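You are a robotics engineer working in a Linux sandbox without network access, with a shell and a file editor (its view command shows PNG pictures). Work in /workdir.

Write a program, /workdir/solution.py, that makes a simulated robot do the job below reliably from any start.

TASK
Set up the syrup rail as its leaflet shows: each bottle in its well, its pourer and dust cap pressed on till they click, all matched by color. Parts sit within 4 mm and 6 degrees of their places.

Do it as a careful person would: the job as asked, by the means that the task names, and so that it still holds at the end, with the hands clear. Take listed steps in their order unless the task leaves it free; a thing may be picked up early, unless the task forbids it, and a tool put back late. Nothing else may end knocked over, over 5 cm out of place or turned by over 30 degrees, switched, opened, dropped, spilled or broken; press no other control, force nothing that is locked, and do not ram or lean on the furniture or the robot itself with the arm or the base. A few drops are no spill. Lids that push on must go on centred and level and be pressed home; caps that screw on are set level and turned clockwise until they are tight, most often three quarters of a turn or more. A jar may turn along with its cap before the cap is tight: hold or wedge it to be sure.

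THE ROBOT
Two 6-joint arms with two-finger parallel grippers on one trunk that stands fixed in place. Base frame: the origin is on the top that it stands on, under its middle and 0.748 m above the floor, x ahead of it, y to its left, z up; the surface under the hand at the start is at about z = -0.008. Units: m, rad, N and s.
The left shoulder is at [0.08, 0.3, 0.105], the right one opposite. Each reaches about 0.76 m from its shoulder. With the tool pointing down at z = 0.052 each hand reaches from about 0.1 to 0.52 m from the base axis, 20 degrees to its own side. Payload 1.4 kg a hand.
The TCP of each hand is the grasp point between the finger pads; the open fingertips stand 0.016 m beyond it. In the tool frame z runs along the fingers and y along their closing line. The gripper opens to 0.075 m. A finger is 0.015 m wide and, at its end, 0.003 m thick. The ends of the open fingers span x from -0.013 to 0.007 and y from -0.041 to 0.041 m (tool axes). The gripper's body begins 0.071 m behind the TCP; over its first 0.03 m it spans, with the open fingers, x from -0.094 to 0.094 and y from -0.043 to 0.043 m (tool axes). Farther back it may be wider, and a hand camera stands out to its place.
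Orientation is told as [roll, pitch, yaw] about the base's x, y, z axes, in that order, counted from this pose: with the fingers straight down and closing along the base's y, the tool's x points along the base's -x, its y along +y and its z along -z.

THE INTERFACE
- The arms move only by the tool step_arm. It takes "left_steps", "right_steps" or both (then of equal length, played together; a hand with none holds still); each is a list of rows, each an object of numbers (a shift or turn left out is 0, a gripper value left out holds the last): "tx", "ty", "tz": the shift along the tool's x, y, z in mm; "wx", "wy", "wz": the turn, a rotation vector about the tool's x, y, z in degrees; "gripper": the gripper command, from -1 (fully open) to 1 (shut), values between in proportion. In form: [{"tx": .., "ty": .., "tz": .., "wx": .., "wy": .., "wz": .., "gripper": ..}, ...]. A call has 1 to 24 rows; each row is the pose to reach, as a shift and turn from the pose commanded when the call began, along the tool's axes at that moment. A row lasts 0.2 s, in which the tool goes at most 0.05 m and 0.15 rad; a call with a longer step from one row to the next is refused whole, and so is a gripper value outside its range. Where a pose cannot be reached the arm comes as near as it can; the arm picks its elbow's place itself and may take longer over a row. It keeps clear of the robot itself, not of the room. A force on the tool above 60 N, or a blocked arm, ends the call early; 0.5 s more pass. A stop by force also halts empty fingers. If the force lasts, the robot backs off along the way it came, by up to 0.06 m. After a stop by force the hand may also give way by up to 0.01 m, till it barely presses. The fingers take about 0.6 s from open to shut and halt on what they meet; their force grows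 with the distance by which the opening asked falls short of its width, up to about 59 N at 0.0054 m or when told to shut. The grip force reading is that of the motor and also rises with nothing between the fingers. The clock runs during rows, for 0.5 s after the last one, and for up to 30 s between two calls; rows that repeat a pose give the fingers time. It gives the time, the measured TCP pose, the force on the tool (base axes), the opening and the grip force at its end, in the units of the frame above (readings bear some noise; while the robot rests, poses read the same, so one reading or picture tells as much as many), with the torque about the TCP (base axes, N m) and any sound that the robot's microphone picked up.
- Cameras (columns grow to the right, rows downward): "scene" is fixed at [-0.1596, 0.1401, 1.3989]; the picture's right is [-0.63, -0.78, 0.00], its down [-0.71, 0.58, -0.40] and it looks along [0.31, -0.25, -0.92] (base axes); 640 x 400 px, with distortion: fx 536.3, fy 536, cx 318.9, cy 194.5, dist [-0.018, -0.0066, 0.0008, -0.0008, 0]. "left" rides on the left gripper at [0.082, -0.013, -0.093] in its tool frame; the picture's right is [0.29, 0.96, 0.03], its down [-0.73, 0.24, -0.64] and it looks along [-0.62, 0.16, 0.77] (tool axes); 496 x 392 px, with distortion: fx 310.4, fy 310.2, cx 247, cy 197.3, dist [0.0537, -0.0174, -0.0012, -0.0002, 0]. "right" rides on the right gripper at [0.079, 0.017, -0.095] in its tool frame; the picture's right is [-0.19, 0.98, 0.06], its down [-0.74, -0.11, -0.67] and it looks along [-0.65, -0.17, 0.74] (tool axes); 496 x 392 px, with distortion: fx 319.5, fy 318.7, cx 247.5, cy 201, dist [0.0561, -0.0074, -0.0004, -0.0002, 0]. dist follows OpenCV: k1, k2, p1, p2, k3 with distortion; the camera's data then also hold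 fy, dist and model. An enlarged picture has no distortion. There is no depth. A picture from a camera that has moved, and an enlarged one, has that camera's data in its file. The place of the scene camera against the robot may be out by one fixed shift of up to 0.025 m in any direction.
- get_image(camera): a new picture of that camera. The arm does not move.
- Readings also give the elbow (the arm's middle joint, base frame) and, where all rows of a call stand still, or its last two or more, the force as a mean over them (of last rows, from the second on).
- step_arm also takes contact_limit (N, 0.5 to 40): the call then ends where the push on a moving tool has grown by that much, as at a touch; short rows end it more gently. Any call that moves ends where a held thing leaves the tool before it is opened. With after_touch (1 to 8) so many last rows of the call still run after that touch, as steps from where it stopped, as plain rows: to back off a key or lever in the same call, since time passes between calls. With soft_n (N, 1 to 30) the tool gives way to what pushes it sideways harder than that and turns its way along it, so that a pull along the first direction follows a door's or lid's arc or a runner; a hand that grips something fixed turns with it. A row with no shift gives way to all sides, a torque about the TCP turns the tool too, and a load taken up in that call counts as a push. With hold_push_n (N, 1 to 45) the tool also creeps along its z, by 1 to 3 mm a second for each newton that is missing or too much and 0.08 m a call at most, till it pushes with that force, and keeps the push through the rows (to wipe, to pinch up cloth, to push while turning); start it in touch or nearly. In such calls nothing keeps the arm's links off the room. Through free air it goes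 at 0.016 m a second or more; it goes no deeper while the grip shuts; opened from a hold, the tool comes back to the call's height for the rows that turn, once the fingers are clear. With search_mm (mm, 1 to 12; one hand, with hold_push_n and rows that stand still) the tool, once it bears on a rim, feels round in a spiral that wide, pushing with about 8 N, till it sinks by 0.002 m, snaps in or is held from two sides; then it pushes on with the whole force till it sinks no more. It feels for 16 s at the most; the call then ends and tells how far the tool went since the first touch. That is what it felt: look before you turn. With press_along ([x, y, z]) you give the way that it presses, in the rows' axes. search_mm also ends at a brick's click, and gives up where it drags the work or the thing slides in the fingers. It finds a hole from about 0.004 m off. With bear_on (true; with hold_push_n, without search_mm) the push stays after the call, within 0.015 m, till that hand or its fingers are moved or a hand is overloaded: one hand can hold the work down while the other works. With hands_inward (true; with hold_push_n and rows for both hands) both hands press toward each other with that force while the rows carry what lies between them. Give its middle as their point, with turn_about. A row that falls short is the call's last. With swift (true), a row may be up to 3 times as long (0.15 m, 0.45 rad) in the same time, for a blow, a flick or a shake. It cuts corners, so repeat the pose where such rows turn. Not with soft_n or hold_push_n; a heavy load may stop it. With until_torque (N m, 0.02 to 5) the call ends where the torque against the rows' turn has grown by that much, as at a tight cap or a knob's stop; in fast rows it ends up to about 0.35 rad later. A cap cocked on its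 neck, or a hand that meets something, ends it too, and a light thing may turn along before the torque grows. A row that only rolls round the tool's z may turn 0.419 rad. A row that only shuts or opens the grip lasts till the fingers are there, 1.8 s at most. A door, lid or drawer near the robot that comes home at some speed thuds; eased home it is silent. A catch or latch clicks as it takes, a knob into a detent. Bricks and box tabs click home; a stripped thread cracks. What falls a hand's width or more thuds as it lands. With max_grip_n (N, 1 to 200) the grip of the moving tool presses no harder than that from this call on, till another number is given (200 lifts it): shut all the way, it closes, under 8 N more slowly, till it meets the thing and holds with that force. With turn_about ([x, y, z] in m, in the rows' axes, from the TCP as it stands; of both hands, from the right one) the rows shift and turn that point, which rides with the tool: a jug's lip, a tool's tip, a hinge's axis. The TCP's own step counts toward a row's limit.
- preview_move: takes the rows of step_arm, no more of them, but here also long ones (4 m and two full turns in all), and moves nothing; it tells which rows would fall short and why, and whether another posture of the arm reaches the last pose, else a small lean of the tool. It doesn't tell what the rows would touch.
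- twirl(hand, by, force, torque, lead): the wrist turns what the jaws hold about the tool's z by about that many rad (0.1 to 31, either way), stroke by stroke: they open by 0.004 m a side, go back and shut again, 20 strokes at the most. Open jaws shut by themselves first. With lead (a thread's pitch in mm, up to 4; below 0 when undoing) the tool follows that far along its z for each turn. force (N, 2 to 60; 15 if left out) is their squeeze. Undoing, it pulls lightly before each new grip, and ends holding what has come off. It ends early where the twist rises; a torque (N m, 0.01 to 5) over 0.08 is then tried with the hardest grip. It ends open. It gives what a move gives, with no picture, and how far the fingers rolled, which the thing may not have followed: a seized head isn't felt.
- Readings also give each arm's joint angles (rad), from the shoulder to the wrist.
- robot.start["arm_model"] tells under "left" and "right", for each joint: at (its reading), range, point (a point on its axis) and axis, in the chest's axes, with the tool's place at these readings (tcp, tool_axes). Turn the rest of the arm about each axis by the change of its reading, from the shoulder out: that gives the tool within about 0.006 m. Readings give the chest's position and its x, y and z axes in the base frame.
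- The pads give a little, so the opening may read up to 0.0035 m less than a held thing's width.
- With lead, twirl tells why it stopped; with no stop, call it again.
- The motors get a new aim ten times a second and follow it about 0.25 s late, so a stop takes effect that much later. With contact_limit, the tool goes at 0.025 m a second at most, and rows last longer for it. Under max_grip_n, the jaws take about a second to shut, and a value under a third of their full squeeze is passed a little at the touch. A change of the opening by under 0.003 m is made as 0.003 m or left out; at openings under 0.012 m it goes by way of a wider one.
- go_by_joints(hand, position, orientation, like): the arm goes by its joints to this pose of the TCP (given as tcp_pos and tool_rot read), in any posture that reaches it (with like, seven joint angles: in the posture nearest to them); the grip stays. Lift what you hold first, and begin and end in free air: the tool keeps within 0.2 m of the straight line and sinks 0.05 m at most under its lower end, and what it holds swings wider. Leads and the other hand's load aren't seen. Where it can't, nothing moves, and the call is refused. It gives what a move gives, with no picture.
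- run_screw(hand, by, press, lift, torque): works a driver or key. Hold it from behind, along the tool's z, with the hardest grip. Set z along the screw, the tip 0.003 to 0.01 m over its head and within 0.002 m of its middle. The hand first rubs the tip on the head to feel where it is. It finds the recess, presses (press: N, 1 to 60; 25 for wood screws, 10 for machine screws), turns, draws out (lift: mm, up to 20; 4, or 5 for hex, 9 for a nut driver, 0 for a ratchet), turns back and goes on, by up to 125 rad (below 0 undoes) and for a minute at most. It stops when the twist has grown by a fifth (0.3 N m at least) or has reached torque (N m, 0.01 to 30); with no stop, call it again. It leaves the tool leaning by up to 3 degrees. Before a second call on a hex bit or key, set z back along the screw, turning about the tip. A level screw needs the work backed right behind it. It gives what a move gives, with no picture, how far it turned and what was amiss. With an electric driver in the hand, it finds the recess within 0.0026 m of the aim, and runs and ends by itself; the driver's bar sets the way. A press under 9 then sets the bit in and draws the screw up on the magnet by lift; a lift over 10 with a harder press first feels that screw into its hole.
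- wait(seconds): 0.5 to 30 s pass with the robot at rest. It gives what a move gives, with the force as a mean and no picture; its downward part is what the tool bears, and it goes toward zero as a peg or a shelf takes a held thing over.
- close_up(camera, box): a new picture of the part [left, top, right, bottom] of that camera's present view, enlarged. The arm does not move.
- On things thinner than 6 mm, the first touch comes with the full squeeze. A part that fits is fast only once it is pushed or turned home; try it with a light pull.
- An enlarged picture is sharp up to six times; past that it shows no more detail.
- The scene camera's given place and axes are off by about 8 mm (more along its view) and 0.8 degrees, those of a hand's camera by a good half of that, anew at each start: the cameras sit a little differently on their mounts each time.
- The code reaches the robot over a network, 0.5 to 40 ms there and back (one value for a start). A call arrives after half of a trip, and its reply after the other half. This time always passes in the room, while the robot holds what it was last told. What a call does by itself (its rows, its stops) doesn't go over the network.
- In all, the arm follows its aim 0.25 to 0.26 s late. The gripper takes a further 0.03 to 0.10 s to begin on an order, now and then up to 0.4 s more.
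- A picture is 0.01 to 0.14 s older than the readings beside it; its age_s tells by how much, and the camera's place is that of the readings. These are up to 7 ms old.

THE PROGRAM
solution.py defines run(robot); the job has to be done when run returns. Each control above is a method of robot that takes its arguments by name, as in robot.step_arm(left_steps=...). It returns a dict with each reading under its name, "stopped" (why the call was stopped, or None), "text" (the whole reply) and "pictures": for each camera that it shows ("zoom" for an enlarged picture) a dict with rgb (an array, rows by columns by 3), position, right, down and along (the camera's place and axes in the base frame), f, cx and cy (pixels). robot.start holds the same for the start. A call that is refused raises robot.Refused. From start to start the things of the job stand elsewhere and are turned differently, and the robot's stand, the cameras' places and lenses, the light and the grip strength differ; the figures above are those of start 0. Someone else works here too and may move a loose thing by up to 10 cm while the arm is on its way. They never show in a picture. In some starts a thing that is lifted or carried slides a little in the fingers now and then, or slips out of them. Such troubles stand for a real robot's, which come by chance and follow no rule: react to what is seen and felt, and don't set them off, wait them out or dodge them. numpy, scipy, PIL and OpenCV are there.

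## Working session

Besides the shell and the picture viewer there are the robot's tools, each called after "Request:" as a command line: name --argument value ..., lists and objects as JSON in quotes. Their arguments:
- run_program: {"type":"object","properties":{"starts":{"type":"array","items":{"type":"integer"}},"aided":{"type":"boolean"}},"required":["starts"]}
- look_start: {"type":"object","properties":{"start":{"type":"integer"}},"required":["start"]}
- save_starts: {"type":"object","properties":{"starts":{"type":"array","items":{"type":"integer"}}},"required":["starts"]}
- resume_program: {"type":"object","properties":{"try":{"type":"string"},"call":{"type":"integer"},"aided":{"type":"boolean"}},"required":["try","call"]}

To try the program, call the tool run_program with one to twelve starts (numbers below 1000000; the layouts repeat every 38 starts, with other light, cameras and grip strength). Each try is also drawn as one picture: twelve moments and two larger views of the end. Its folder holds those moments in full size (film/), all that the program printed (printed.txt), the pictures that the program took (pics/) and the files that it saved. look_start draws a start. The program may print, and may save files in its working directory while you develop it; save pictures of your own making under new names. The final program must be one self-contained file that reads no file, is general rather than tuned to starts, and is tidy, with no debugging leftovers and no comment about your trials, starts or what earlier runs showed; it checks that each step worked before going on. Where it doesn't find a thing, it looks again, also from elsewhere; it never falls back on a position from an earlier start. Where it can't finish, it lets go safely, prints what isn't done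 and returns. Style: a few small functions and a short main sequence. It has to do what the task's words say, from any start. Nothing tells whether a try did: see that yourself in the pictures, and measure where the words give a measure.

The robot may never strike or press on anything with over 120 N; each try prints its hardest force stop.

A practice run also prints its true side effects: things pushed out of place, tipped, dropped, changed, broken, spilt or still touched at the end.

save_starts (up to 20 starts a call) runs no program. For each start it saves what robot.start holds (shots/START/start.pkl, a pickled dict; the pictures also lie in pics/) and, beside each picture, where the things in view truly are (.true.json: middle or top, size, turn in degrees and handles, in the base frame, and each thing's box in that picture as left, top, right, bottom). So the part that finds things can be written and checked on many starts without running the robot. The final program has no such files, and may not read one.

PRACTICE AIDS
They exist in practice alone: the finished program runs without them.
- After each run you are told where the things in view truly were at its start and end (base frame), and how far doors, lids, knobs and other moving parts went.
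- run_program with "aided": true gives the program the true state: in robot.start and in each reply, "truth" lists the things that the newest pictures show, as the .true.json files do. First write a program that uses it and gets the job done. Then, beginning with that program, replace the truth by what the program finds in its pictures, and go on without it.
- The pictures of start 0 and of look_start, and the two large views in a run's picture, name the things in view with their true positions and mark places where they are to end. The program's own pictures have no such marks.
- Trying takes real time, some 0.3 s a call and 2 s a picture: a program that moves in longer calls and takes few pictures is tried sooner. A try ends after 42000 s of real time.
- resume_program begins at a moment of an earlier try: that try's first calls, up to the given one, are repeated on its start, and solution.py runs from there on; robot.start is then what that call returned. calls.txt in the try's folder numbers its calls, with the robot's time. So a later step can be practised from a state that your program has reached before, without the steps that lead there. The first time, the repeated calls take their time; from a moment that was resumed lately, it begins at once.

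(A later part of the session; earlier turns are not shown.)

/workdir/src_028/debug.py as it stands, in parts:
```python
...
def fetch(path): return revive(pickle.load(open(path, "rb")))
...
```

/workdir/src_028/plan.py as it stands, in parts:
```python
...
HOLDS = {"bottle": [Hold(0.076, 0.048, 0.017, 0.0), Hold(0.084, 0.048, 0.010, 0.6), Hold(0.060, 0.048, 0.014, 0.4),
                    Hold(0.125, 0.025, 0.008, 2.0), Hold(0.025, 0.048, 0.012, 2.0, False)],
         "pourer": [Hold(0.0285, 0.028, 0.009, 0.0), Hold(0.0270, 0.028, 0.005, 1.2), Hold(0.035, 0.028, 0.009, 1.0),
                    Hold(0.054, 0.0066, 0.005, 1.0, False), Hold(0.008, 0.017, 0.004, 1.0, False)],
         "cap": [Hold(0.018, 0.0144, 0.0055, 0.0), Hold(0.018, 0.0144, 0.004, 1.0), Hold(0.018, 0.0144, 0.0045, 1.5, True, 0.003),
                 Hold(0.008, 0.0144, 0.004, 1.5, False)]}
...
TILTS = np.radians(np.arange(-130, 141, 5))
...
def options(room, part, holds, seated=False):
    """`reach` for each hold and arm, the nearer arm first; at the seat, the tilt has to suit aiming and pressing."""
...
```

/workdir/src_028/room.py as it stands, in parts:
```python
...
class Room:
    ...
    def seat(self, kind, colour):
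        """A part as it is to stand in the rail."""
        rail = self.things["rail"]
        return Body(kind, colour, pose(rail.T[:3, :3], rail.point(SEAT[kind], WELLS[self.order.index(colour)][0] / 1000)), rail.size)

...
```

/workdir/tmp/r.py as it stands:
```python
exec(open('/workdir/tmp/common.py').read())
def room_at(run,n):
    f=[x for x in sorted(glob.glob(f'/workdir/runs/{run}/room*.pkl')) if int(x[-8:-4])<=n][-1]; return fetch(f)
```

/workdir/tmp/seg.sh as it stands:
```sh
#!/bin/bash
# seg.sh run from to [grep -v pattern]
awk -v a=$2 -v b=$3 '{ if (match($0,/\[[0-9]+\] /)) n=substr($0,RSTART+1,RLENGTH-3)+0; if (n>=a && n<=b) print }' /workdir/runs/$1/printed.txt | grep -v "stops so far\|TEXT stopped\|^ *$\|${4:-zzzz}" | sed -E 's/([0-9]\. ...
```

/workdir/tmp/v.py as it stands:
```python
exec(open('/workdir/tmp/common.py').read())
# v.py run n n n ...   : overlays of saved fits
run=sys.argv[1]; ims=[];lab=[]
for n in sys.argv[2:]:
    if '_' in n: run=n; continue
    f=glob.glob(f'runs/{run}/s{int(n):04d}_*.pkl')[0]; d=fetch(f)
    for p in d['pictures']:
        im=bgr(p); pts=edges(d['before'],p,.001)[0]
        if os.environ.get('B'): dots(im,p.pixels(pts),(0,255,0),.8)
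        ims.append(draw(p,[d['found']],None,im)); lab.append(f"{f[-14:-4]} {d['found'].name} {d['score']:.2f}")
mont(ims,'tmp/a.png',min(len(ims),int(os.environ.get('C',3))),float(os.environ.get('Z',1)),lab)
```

View /workdir/tmp/a.png

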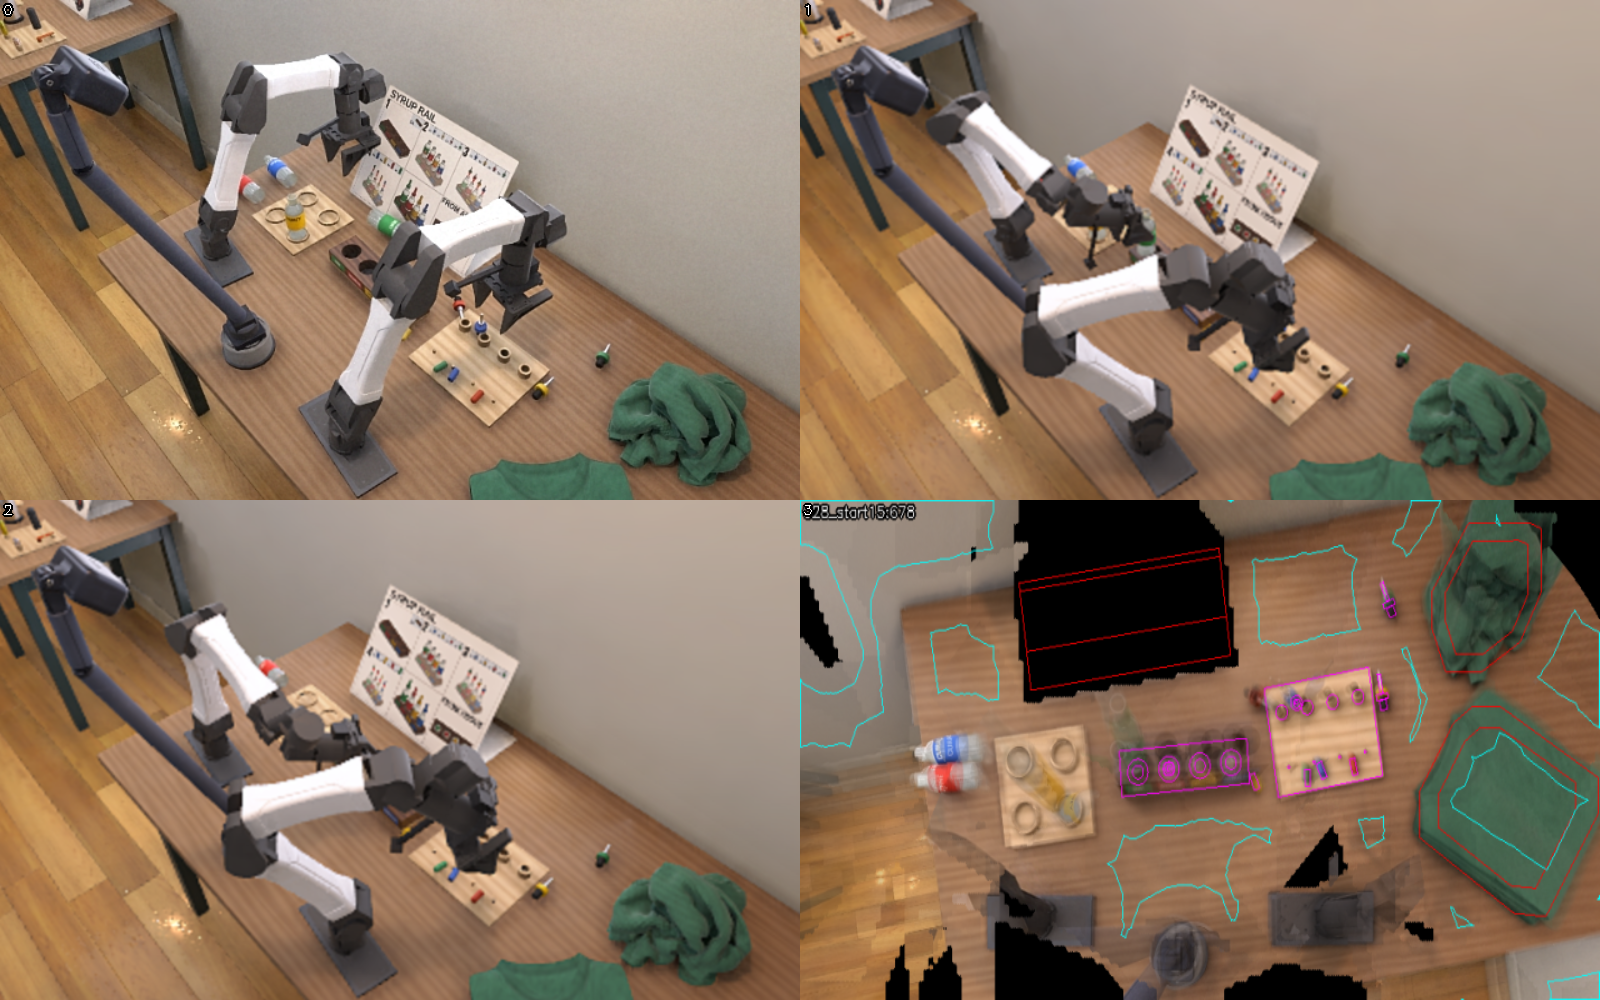

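```bash
cd /workdir && cat > tmp/drag.py <<'E'
import re,sys,numpy as np
np.set_printoptions(precision=0,suppress=True,linewidth=200)
last=None
for l in open(f'runs/{sys.argv[1]}/printed.txt'):
    if 'nudge' in l:
        v=[np.array(x.split(),float) for x in re.findall(r'\[([^\]]*)\]',l)]; d=v[2].reshape(2,6); t=int(l.split()[0])
        if last is None or t-last>15: print(t,d.mean(0),np.ptp(d,axis=0)/2)
        last=t
    elif 'STOP' in l or ('TEXT' in l and 'heard' not in l and 'stopped' not in l): print(l[:170].rstrip())
E
python tmp/drag.py 028_start15 | head -40; python tmp/drag.py 028_start6 | tail -22
```

```text
  378 STOP stopped in row 3 (left hand): the held thing left the tool; the commanded pose is now the measured one [-1.012  0.213  1.822  1.258  1.293  0.482] [-1.005  0.1
533 [ -2.  -6.  -6. -14.  -3.  -2.] [ 8. 20. 20. 24. 12. 10.]
578 [ 1. -4. -2.  1. -2.  2.] [ 5. 23. 18. 17. 14. 10.]
609 [ -0.  -7.  -2. -10.   3.  -2.] [ 6. 20. 20. 26. 17. 12.]
650 [ -1.  -2. -10.   5.  -2.   2.] [ 8. 22. 16. 17. 15.  9.]
682 [ -3. -15.  -6. -30.   9.  -3.] [ 9. 17. 16. 18. 17. 11.]
775 [-32.   4. -24.   4.  26. -20.] [ 6. 24. 22. 19. 14. 10.]
831 [-64.  16. -20.  34.  20. -74.] [ 7. 14. 14. 12. 14. 12.]
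926 [-18.  22. -84.  30.  16. -12.] [ 8. 26. 25. 12. 12. 12.]
976 [-29.  13. -34.  18.   8. -40.] [ 8. 16. 22. 18. 14. 10.]
1182 [-36.  -8.  35. -18.  37. -19.] [ 7. 21. 13. 16. 12. 11.]
1208 [-36. -11.  21. -38.  -2. -48.] [ 8. 15. 16. 18. 18. 10.]
1278 [-16.  18. -82.  21.   4. -16.] [ 5. 28. 29. 25. 11. 12.]
1333 [-46.   6.   4.   4.  28. -40.] [ 6. 16. 12.  8. 12. 10.]
1359 [-33.  -6.  29. -48.  -8. -46.] [ 5. 17. 13. 10. 14. 10.]
1403 [-22. -10.  24. -14.  18. -24.] [ 6. 22. 20. 16. 10. 12.]
1517 [-40.  -2.  27. -20.  38. -18.] [ 8. 16. 17. 18. 12. 13.]
1551 [-23. -16.  40. -48.  14. -38.] [ 7. 22. 20. 20. 14. 12.]
1608 [-26.  14. -45.   0.  18. -18.] [ 6. 18. 18. 15. 10. 12.]
 1666    TEXT right hand out of reach, approached as far as the arm can: row 5 (row 5: the arm would meet the robot's body; short by 0.003 m and 0.0 rad)
 1668 STOP None [ 1.489  0.726  1.248  1.196  1.639 -1.227] [ 1.457  0.745  1.353  1.118  1.678 -1.241]
1737 [-2.  4. 11. -3. 22. -6.] [ 7. 13. 17. 10. 14. 12.]
1800 [ 1. -2. -2.  2. -2. -1.] [ 6. 17. 20. 20. 14.  9.]
1827 [ 0. -3. -1. -2. -2. -1.] [ 4. 16. 19. 18. 16.  8.]
2010 [ 4. -4. -3. -1. -0.  2.] [ 6. 22. 16. 16. 12. 10.]
2038 [ 0.  0. -7. -2. -2.  2.] [ 6. 14. 18. 22. 10. 11.]
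2217 [-0. -8.  7. -6.  2. -4.] [ 8. 24.  7. 14. 16. 10.]
2260 [-2. -2. -4. -2. -2. -1.] [ 8. 20. 20. 22. 12. 11.]
2311 [ 2. -4. -2.  4.  1.  4.] [ 6. 16. 12. 18. 10. 10.]
2483 [-3. -6. -2.  1. -2.  0.] [ 9. 16. 19. 20. 14. 12.]
585 [ 2. -1. -7.  4.  2.  2.] [ 6. 16. 12.  9. 14. 10.]
694 [ 0. -4. -2.  3.  0.  0.] [ 5. 22. 11.  9. 12. 10.]
778 [ 0. -2. -6. -2. -2. -0.] [ 6. 17. 18. 20. 14.  8.]
820 [  1.   4. -16.  11.  -1.   0.] [ 6. 20. 20. 19. 13.  9.]
853 [  0.  -2. -10.   1.  -1.   4.] [ 6. 24. 16.  9. 14.  9.]
882 [-2. -2. -8. -2. -0. -2.] [ 6. 18. 20. 14. 12.  7.]
927 [ -2.   0. -10.   6.  -2.  -6.] [ 6. 20. 14. 10. 12.  8.]
1051 [ 1. -2. -2.  3. -2.  0.] [ 4. 19. 13. 10. 16.  8.]
 1071 STOP stopped in row 5 (left hand): the arm was blocked; the commanded pose is now the measured one [0.14  0.57  1.411 1.157 0.567 1.604] [0.145 0.735 1.513 1.131 1.
 1074 STOP stopped in row 7 (left hand): the arm was blocked; the commanded pose is now the measured one [0.143 0.565 1.421 1.148 0.564 1.6  ] [0.144 0.567 1.408 1.164 0.
1096 [-2. -2. -2.  0.  0. -1.] [ 6. 17. 16. 12. 13. 11.]
 1133    TEXT left hand out of reach, approached as far as the arm can: row 7 (row 7: the arm can't take that pose from this posture; short by 0.015 m and 0.052 rad)
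 1135 STOP None [ 0.7   -0.569  1.018  1.293  1.667  0.244] [ 0.2   -1.118  0.598  1.235  1.245 -0.129]
 1139    TEXT left hand out of reach, approached as far as the arm can: row 2 (row 2: the arm can't take that pose from this posture; short by 0.014 m and 0.052 rad)
 1140 STOP None [ 1.03  -0.672  1.16   1.228  1.969  0.456] [-0.492 -0.603  1.889  0.949  1.611  0.077]
 1144    TEXT left hand out of reach, approached as far as the arm can: row 4 (row 4: the arm can't take that pose from this posture; short by 0.012 m and 0.035 rad)
 1146 STOP None [ 0.501 -0.799  1.393  1.061  1.916  0.236] [-0.492 -0.603  1.889  0.949  1.611  0.077]
1199 [-16.  -5.  -6.   0.  15. -10.] [ 8. 19. 18. 18. 15.  8.]
1337 [-14.  -1.  -9.   3.  18.  -5.] [ 4. 20. 14. 12. 16.  8.]
1409 [-24. -16.  -6.  10.  12.   2.] [ 6. 18. 16. 12. 16. 10.]
1476 [-10.   2. -12.   5.  18.  -6.] [ 6. 12. 17. 14. 14.  8.]
1569 [-25.  -6.  -8.   9.  12.   2.] [ 6. 20. 14. 12. 13. 10.]
```

```bash
cd /workdir && cat > tmp/drift.py <<'E'
exec(open('/workdir/tmp/r.py').read())
for run in sys.argv[1:]:
  state={}
  for f in sorted(glob.glob(f'runs/{run}/s*.pkl'),key=lambda f:int(__import__('re').findall(r'(\d{4})',f.split('/')[-1])[0])-(30 if 'sweep' in f else 0)):
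    if 'held' in f or 'aim' in f or 'rail' in f: continue
    d=fetch(f); P=d if isinstance(d,list) else d['pictures']
    for p in P:
        e=(p.command-p.reading)*1000; bad=(np.abs(e)>[14,40,40,45,30,24]).any()
        h=state.setdefault(p.hand,[]); h.append((bad,f.split('/')[-1],e,p.reading))
  for hand,h in state.items():
    b=np.convolve([x[0] for x in h],np.ones(4),'full')[3:]>=3
    print(run,hand,''.join('x' if x[0] else '.' for x in h))
    for i in range(1,len(h)):
        if b[i] and h[i][0] and not any(x[0] for x in h[max(0,i-5):i]):
            for x in h[i-1:i+1]: print('   ',x[1],x[2].round(),x[3])
E
python tmp/drift.py $(ls runs | grep "^028" | grep -v "start1$")
```

```text
028_start0 left ...x.x....
028_start0 right .....x..x.........x............................................................x.......x...............
028_start10 left .....................................xx.xxxx
    sweep1058.pkl [  7. -10.  23.   2.  -0.  -8.] [ 0.08 -0.65  1.83  1.33  1.88 -1.79]
    sweep1058.pkl [15.  6.  1. 26.  4. 28.] [ 0.57 -0.06  1.52  1.33  2.6  -1.25]
028_start10 right .....x........................................................................................
028_start12 left .........x....
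028_start12 right ...x...............x..................................................................
028_start14 left .x.......x................
028_start14 right x.x.....x...........................................................
028_start15 left ......x..x.................x...................x...xx..xx...xx..............
028_start15 right x.......xxxxxxxxx.xxxxxxxxxxxxxxxxxxxxxxxxxxxx.xxxxxxxxxxxxxxxxxxxxxxxxxxxxxxxxx..............x....x..........x.x.....
    sweep0189.pkl [ -5.  12. -21.  18.  14.  10.] [-2.04  0.1   1.37  1.3   0.74  1.94]
    sweep0189.pkl [19. -3.  5. 13. 20.  1.] [ 1.02 -0.82  2.08  1.3   1.37  1.89]
028_start3 left ..xx.x....................
    sweep0186.pkl [  1.  11. -23.  17.  11.   1.] [-0.38 -0.15  1.72  1.42  0.82  1.82]
    sweep0186.pkl [-19.  -6.  14.   8.   7. -20.] [-1.47 -0.37  1.79  1.43  1.25  1.68]
028_start3 right .x..x....................................x....................
028_start5 left .......x...............................x..............
028_start5 right ...x..........................................x.x......
028_start6 left .......xxx................
    sweep0201.pkl [ -4.   6.   6. -14.  19. -10.] [-0.32 -0.11  1.53  1.32  2.07 -1.16]
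    sweep0201.pkl [-16.  -1.   2.  17. -13. -18.] [-1.28 -0.66  2.    1.37  1.86 -1.93]
028_start6 right ............................................xxxxxxxxxxxxxxxxxxxxxxxxxxxxxxxxx
    s0764_hover.pkl [-6. 26.  4. -5. 15. -8.] [ 0.1   0.8   1.12  1.26  1.99 -0.87]
    s0887_inspect.pkl [-22. -12.   1.   3. -10.  12.] [-0.65 -0.41  2.44  0.48  1.33  0.31]
028_start9 left ..x....x.xx......xx.x........x................
    sweep0282.pkl [-6.  4.  7. -6. 14. 11.] [-1.06  0.52  1.04  1.34  0.59  1.71]
    sweep0282.pkl [-25.  -6.  14.  18.   7. -12.] [-2.05 -0.62  2.    1.34  0.86  1.88]
028_start9 right .....xx...x......x.x...........................................x....xx......x.......
```

```bash
cd /workdir && python tmp/v.py 028_start0 514 028_start15 559 814 028_start6 1063 028_start0 541 028_start6 1087; bash tmp/seg.sh 028_start0 500 575 "nudge"| cut -c1-130; bash tmp/seg.sh 028_start9 530 680 "nudge\|hover\|at grip\|width"| cut -c1-130; grep "inspect green pourer" runs/028_start15/printed.txt;  grep "inspect blue cap" runs/028_start6/printed.txt; grep "inspect yellow pourer" runs/028_start0/printed.txt
```

```text
 641 [504] inspect yellow pourer 0.42 moved [-2.2 -0.6 4.8] 0.5° err [-1.7 3. -2.5]
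 641 [508] MOVE yellow pourer right cost 3.2 tilt -85 (0.05, 0.0) lying -> [ 0.2 -0.1 0.0]
 654 [514] hover yellow pourer 0.00 moved [ 0.2 -0.8 -0.1] 0.1° err [-43.5 117.1 -5.6]
 654 TROUBLE the yellow pourer is not under the hand
 662 [523] inspect blue pourer 0.46 moved [-2.4 -1.3 6.7] 1.7° err [-1.8 3.3 -2.6]
 662 [527] MOVE blue pourer right cost 3.6 tilt 65 (0.05, 0.0) lying -> seat
 672 [534] hover blue pourer 0.49 moved [ 1.2 1.7 -1.1] 0.3° err [-0.5 5. -3.6]
 674 [536] hover blue pourer 0.48 moved [-0.2 -0.6 -0.1] 0.5° err [-0.7 4.4 -3.8]
 678 at grip [-0.1 0.3 1.27 ]
 679 width 25.7 26.7 59.2
 682 [541] held blue pourer 0.51 moved [0.5 0.4 0.1] 0.3° err [ 1. 5.9 -3.1]
 716 set down -0.0 -5.6
 721 TROUBLE the blue pourer is held askew
 746 [568] inspect red pourer 0.54 moved [ 4.3 -0.5 0.6] 2.3° err [ 1.5 4.3 -1.6]
 746 [572] MOVE red pourer right cost 5.1 tilt 120 (0.0, 0.0) lying -> [ 0.1 -0.0 0.0]
 701 [534] inspect green pourer 0.24 moved [1.9 2.5 5.8] 0.5° err [ 8.9 -0.4 -3.1]
 701 [538] MOVE green pourer right cost 3.4 tilt 90 (0.0, 0.0) lying -> [0.1 0.01 0.0]
 718 [550] held green pourer 0.61 moved [-0.5 0.1 0.2] 0.8° err [ 8.9 -1.5 -4.2]
 736 set down -0.0 1.4
 762 [569] inspect green pourer 0.43 moved [-1.4 -0.5 -1.4] 0.6° err [ 6.2 -2.6 -3.5]
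 762 [573] MOVE green pourer right cost 14.3 tilt 90 (0.05, 0.0) lying -> [0.1 0.0 0.0]
 794 [586] held green pourer 0.49 moved [ 0.3 -0.6 0. ] 2.3° err [ 8.3 -2.6 -2.4]
 803 set down -0.0 1.9
 829 [604] inspect green pourer 0.39 moved [-0.6 -1.7 -1.8] 1.3° err [ 7.9 -1.9 -4.3]
 829 [608] MOVE green pourer right cost 14.3 tilt 90 (0.05, 0.0) lying -> [ 0.18 -0.0 0.0]
 859 [620] held green pourer 0.46 moved [-0.5 0. -0.5] 1.2° err [ 8.5 -2.2 -3.2]
 869 set down -0.0 1.9
 895 [637] inspect green pourer 0.36 moved [-4.1 6.3 -0.6] 0.5° err [ 7.1 -1.2 -2. ]
 895 [641] MOVE green pourer right cost 14.3 tilt 90 (0.05, 0.0) lying -> [ 0.1 -0.0 0.01 ]
 928 [655] held green pourer 0.40 moved [-0.7 -0.6 -0.6] 0.5° err [ 9.1 -2. -3.4]
 937 set down -0.0 0.0
 962 [672] inspect red pourer 0.40 moved [-0.6 2. 6. ] 0.6° err [ 8.7 -1.6 -6. ]
 962 [676] MOVE red pourer right cost 2.2 tilt -95 (0.05, 0.0) lying -> [0.1 0.0 0.0]
  724 [547] inspect green pourer 0.38 moved [-0.5 -0.7  3.5] 0.6° err [-1.3  5.6 -5.3]
 1075 [794] inspect green pourer 0.34 moved [ 18.9 -45.1  -0.9] 1.2° err [-1.4  5.5 -6.2]
 1082 [802] inspect green pourer 0.29 moved [-0.1  0.8  1.4] 1.4° err [-1.   5.8 -6.2]
 1254 [917] inspect green pourer 0.33 moved [  2.3 -20.7   3.1] 26.4° err [-1.7  4.1 -6.1]
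 1318 [955] inspect green pourer 0.43 moved [ 3.5  2.  -3. ] 1.3° err [-2.1  0.8 -0.7]
 1370 [1051] inspect blue cap 0.35 moved [-0.8  1.5  2.1] 1.3° err [-18.2   6.2  -0.1]
 1429 [1103] inspect blue cap 0.00 moved [-2.3 -2.2  1.3] 88.4° err [  9.5 -77.    0.3]
 1437 [1113] inspect blue cap 0.39 moved [-0.  -0.5 -1.8] 0.5° err [-17.5   7.2  -1.3]
  641 [504] inspect yellow pourer 0.42 moved [-2.2 -0.6  4.8] 0.5° err [-1.7  3.  -2.5]
  894 [669] inspect yellow pourer 0.03 moved [ 34.3 -65.9  30. ] 161.7° err [-9.4 52.  24.5]
  901 [677] inspect yellow pourer 0.23 moved [-2.7  2.2  1.8] 1.3° err [ 0.8  4.6 -2.6]
  967 [713] inspect yellow pourer 0.43 moved [-0.6 -2.3 -1.5] 0.9° err [-4.5  5.3 -0.2]
```

View /workdir/tmp/a.png

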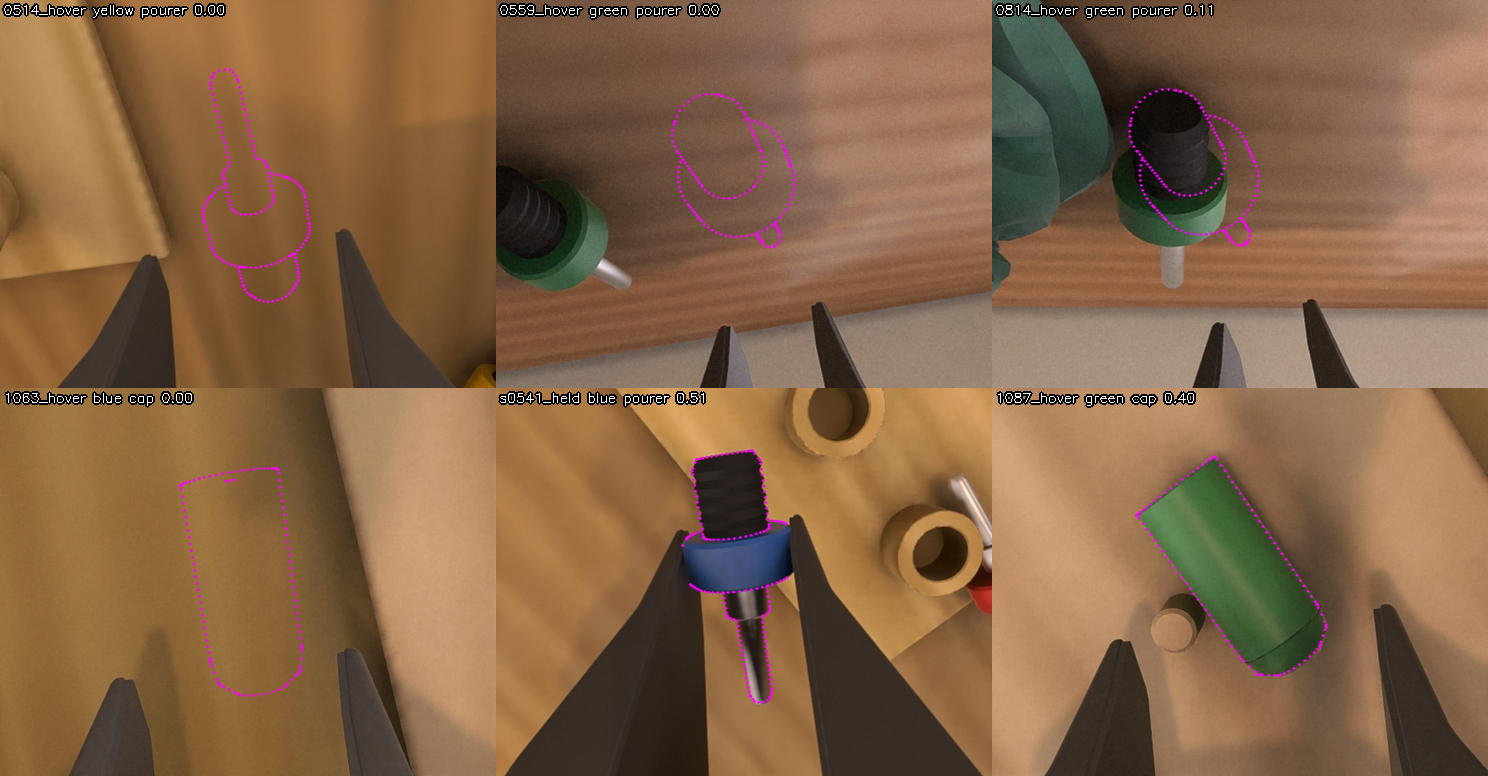

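```bash
cd /workdir && cat > tmp/p3.py <<'E'
exec(open('/workdir/tmp/r.py').read())
run,name=sys.argv[1:3]
for n in sys.argv[3:]:
    room=room_at(run,int(n)); room.placed={tuple(x) for x in room.placed}; part=room.things[name]; holds=HOLDS[part.kind]
    print(n,part.T[:3,3],part.T[:3,2],'seat',room.seat(part.kind,part.colour).T[:3,3],[len(a.shunned) for a in room.arms.values()],[a.q for a in room.arms.values()])
    for nm,o in (('start',options(room,part,holds)),('end',options(room,room.seat(part.kind,part.colour),holds,True))):
        for (arm,h),(c,T) in o.items():
            if h.seats and h.cost<.5: print('  ',nm,arm.name,h[0],{int(round(np.degrees(t))):round(float(x),1) for t,x in zip(TILTS,c) if x<15})
E
python tmp/p3.py 028_start9 "green pourer" 538 573 891; grep -n "not allowed" runs/028*/printed.txt | cut -c1-100 | head
```

```text
538 [ 0.25 -0.61  0.02] [-0.83 -0.55  0.02] seat [ 0.2  -0.23  0.13] [0, 0] [array([-0.46, -0.6 ,  1.86,  0.97,  1.55, -0.01]), array([-1.15,  0.06,  1.99,  0.7 ,  1.77,  1.66])]
   start right 0.0285 {-105: 12.8, -100: 12.6, -95: 12.4, -90: 12.1, -85: 13.0, -80: 14.1, 65: 12.9, 70: 12.8, 75: 12.7, 80: 12.6, 85: 12.3, 90: 12.2, 95: 13.3, 100: 14.4}
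   start left 0.0285 {}
   end right 0.0285 {25: 1.9, 30: 1.1, 35: 1.0, 40: 1.2}
   end left 0.0285 {40: 0.7, 45: 0.2, 50: 0.2, 55: 0.3, 60: 0.4, 65: 0.5, 70: 0.8, 75: 1.2, 80: 1.8, 85: 2.6, 90: 3.5, 95: 4.7, 100: 6.1}
573 [0.17 0.01 0.01] [ 1.   -0.02 -0.01] seat [ 0.2  -0.23  0.13] [0, 0] [array([-0.46, -0.6 ,  1.86,  0.97,  1.55, -0.01]), array([0.84, 0.45, 1.57, 1.07, 1.37, 1.37])]
   start left 0.0285 {}
   start right 0.0285 {-120: 12.2, -115: 2.3, -110: 0.3, -105: 0.2, -100: 0.2, -95: 0.2, -90: 0.2, -85: 0.2, -80: 0.6, -75: 1.5, 55: 1.9, 60: 1.1, 65: 1.1, 70: 0.4, 75: 0.2, 80: 0.2, 85: 0.2, 90: 0.2, 95: 0.2, 100: 0.2, 105: 1.0, 110: 3.8, 115: 10.8}
   end right 0.0285 {25: 1.9, 30: 1.1, 35: 1.0, 40: 1.2}
   end left 0.0285 {}
891 [ 0.16 -0.01  0.01] [ 0.97 -0.24 -0.01] seat [ 0.2  -0.23  0.13] [0, 0] [array([0.93, 0.58, 1.33, 1.23, 1.38, 1.41]), array([-0.49, -0.6 ,  1.88,  1.03,  1.59,  0.04])]
   start right 0.0285 {}
   start left 0.0285 {-120: 12.8, -115: 4.6, -110: 1.2, -105: 0.9, -100: 1.6, -95: 2.2, 60: 5.4, 65: 1.9, 70: 1.1, 75: 0.6, 80: 0.2, 85: 0.2, 90: 0.2, 95: 0.2, 100: 0.2, 105: 1.3, 110: 5.3, 115: 10.5}
   end right 0.0285 {25: 2.0, 30: 1.3, 35: 1.0, 40: 1.9}
   end left 0.0285 {40: 1.3, 45: 0.2, 50: 0.2, 55: 0.3, 60: 0.4, 65: 0.5, 70: 0.8, 75: 1.2, 80: 1.8, 85: 2.6, 90: 3.5, 95: 4.7, 100: 6.1}
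runs/028_start12/printed.txt:131:  747 not allowed [ 1.474  0.717  1.257  0.994  1.539 -1.75 ]
runs/028_start14/printed.txt:41:  377 not allowed [ 1.327 -0.184  2.561  0.818  1.933 -1.43 ]
runs/028_start14/printed.txt:42:  377 not allowed [ 1.421 -0.286  2.686  0.683  2.05  -1.324]
runs/028_start14/printed.txt:222: 1030 not allowed [ 1.197 -0.296  2.809  0.639  2.186 -1.833]
runs/028_start14/printed.txt:223: 1030 not allowed [ 1.352 -0.086  2.57   0.986  2.181 -1.555]
runs/028_start15/printed.txt:375: 1975 not allowed [ 1.477  0.731  1.3    1.143  1.629 -1.142]
runs/028_start15/printed.txt:376: 1975 not allowed [ 1.54   0.63   1.498  0.938  1.785 -1.071]
runs/028_start5/printed.txt:37:  366 not allowed [ 1.644 -0.418  2.563  1.007  1.587 -1.174]
runs/028_start5/printed.txt:38:  366 not allowed [ 1.376 -0.424  2.612  1.034  2.108  1.721]
runs/028_start5/printed.txt:39:  366 not allowed [ 1.19  -0.469  2.608  1.01   1.503 -1.628]
```

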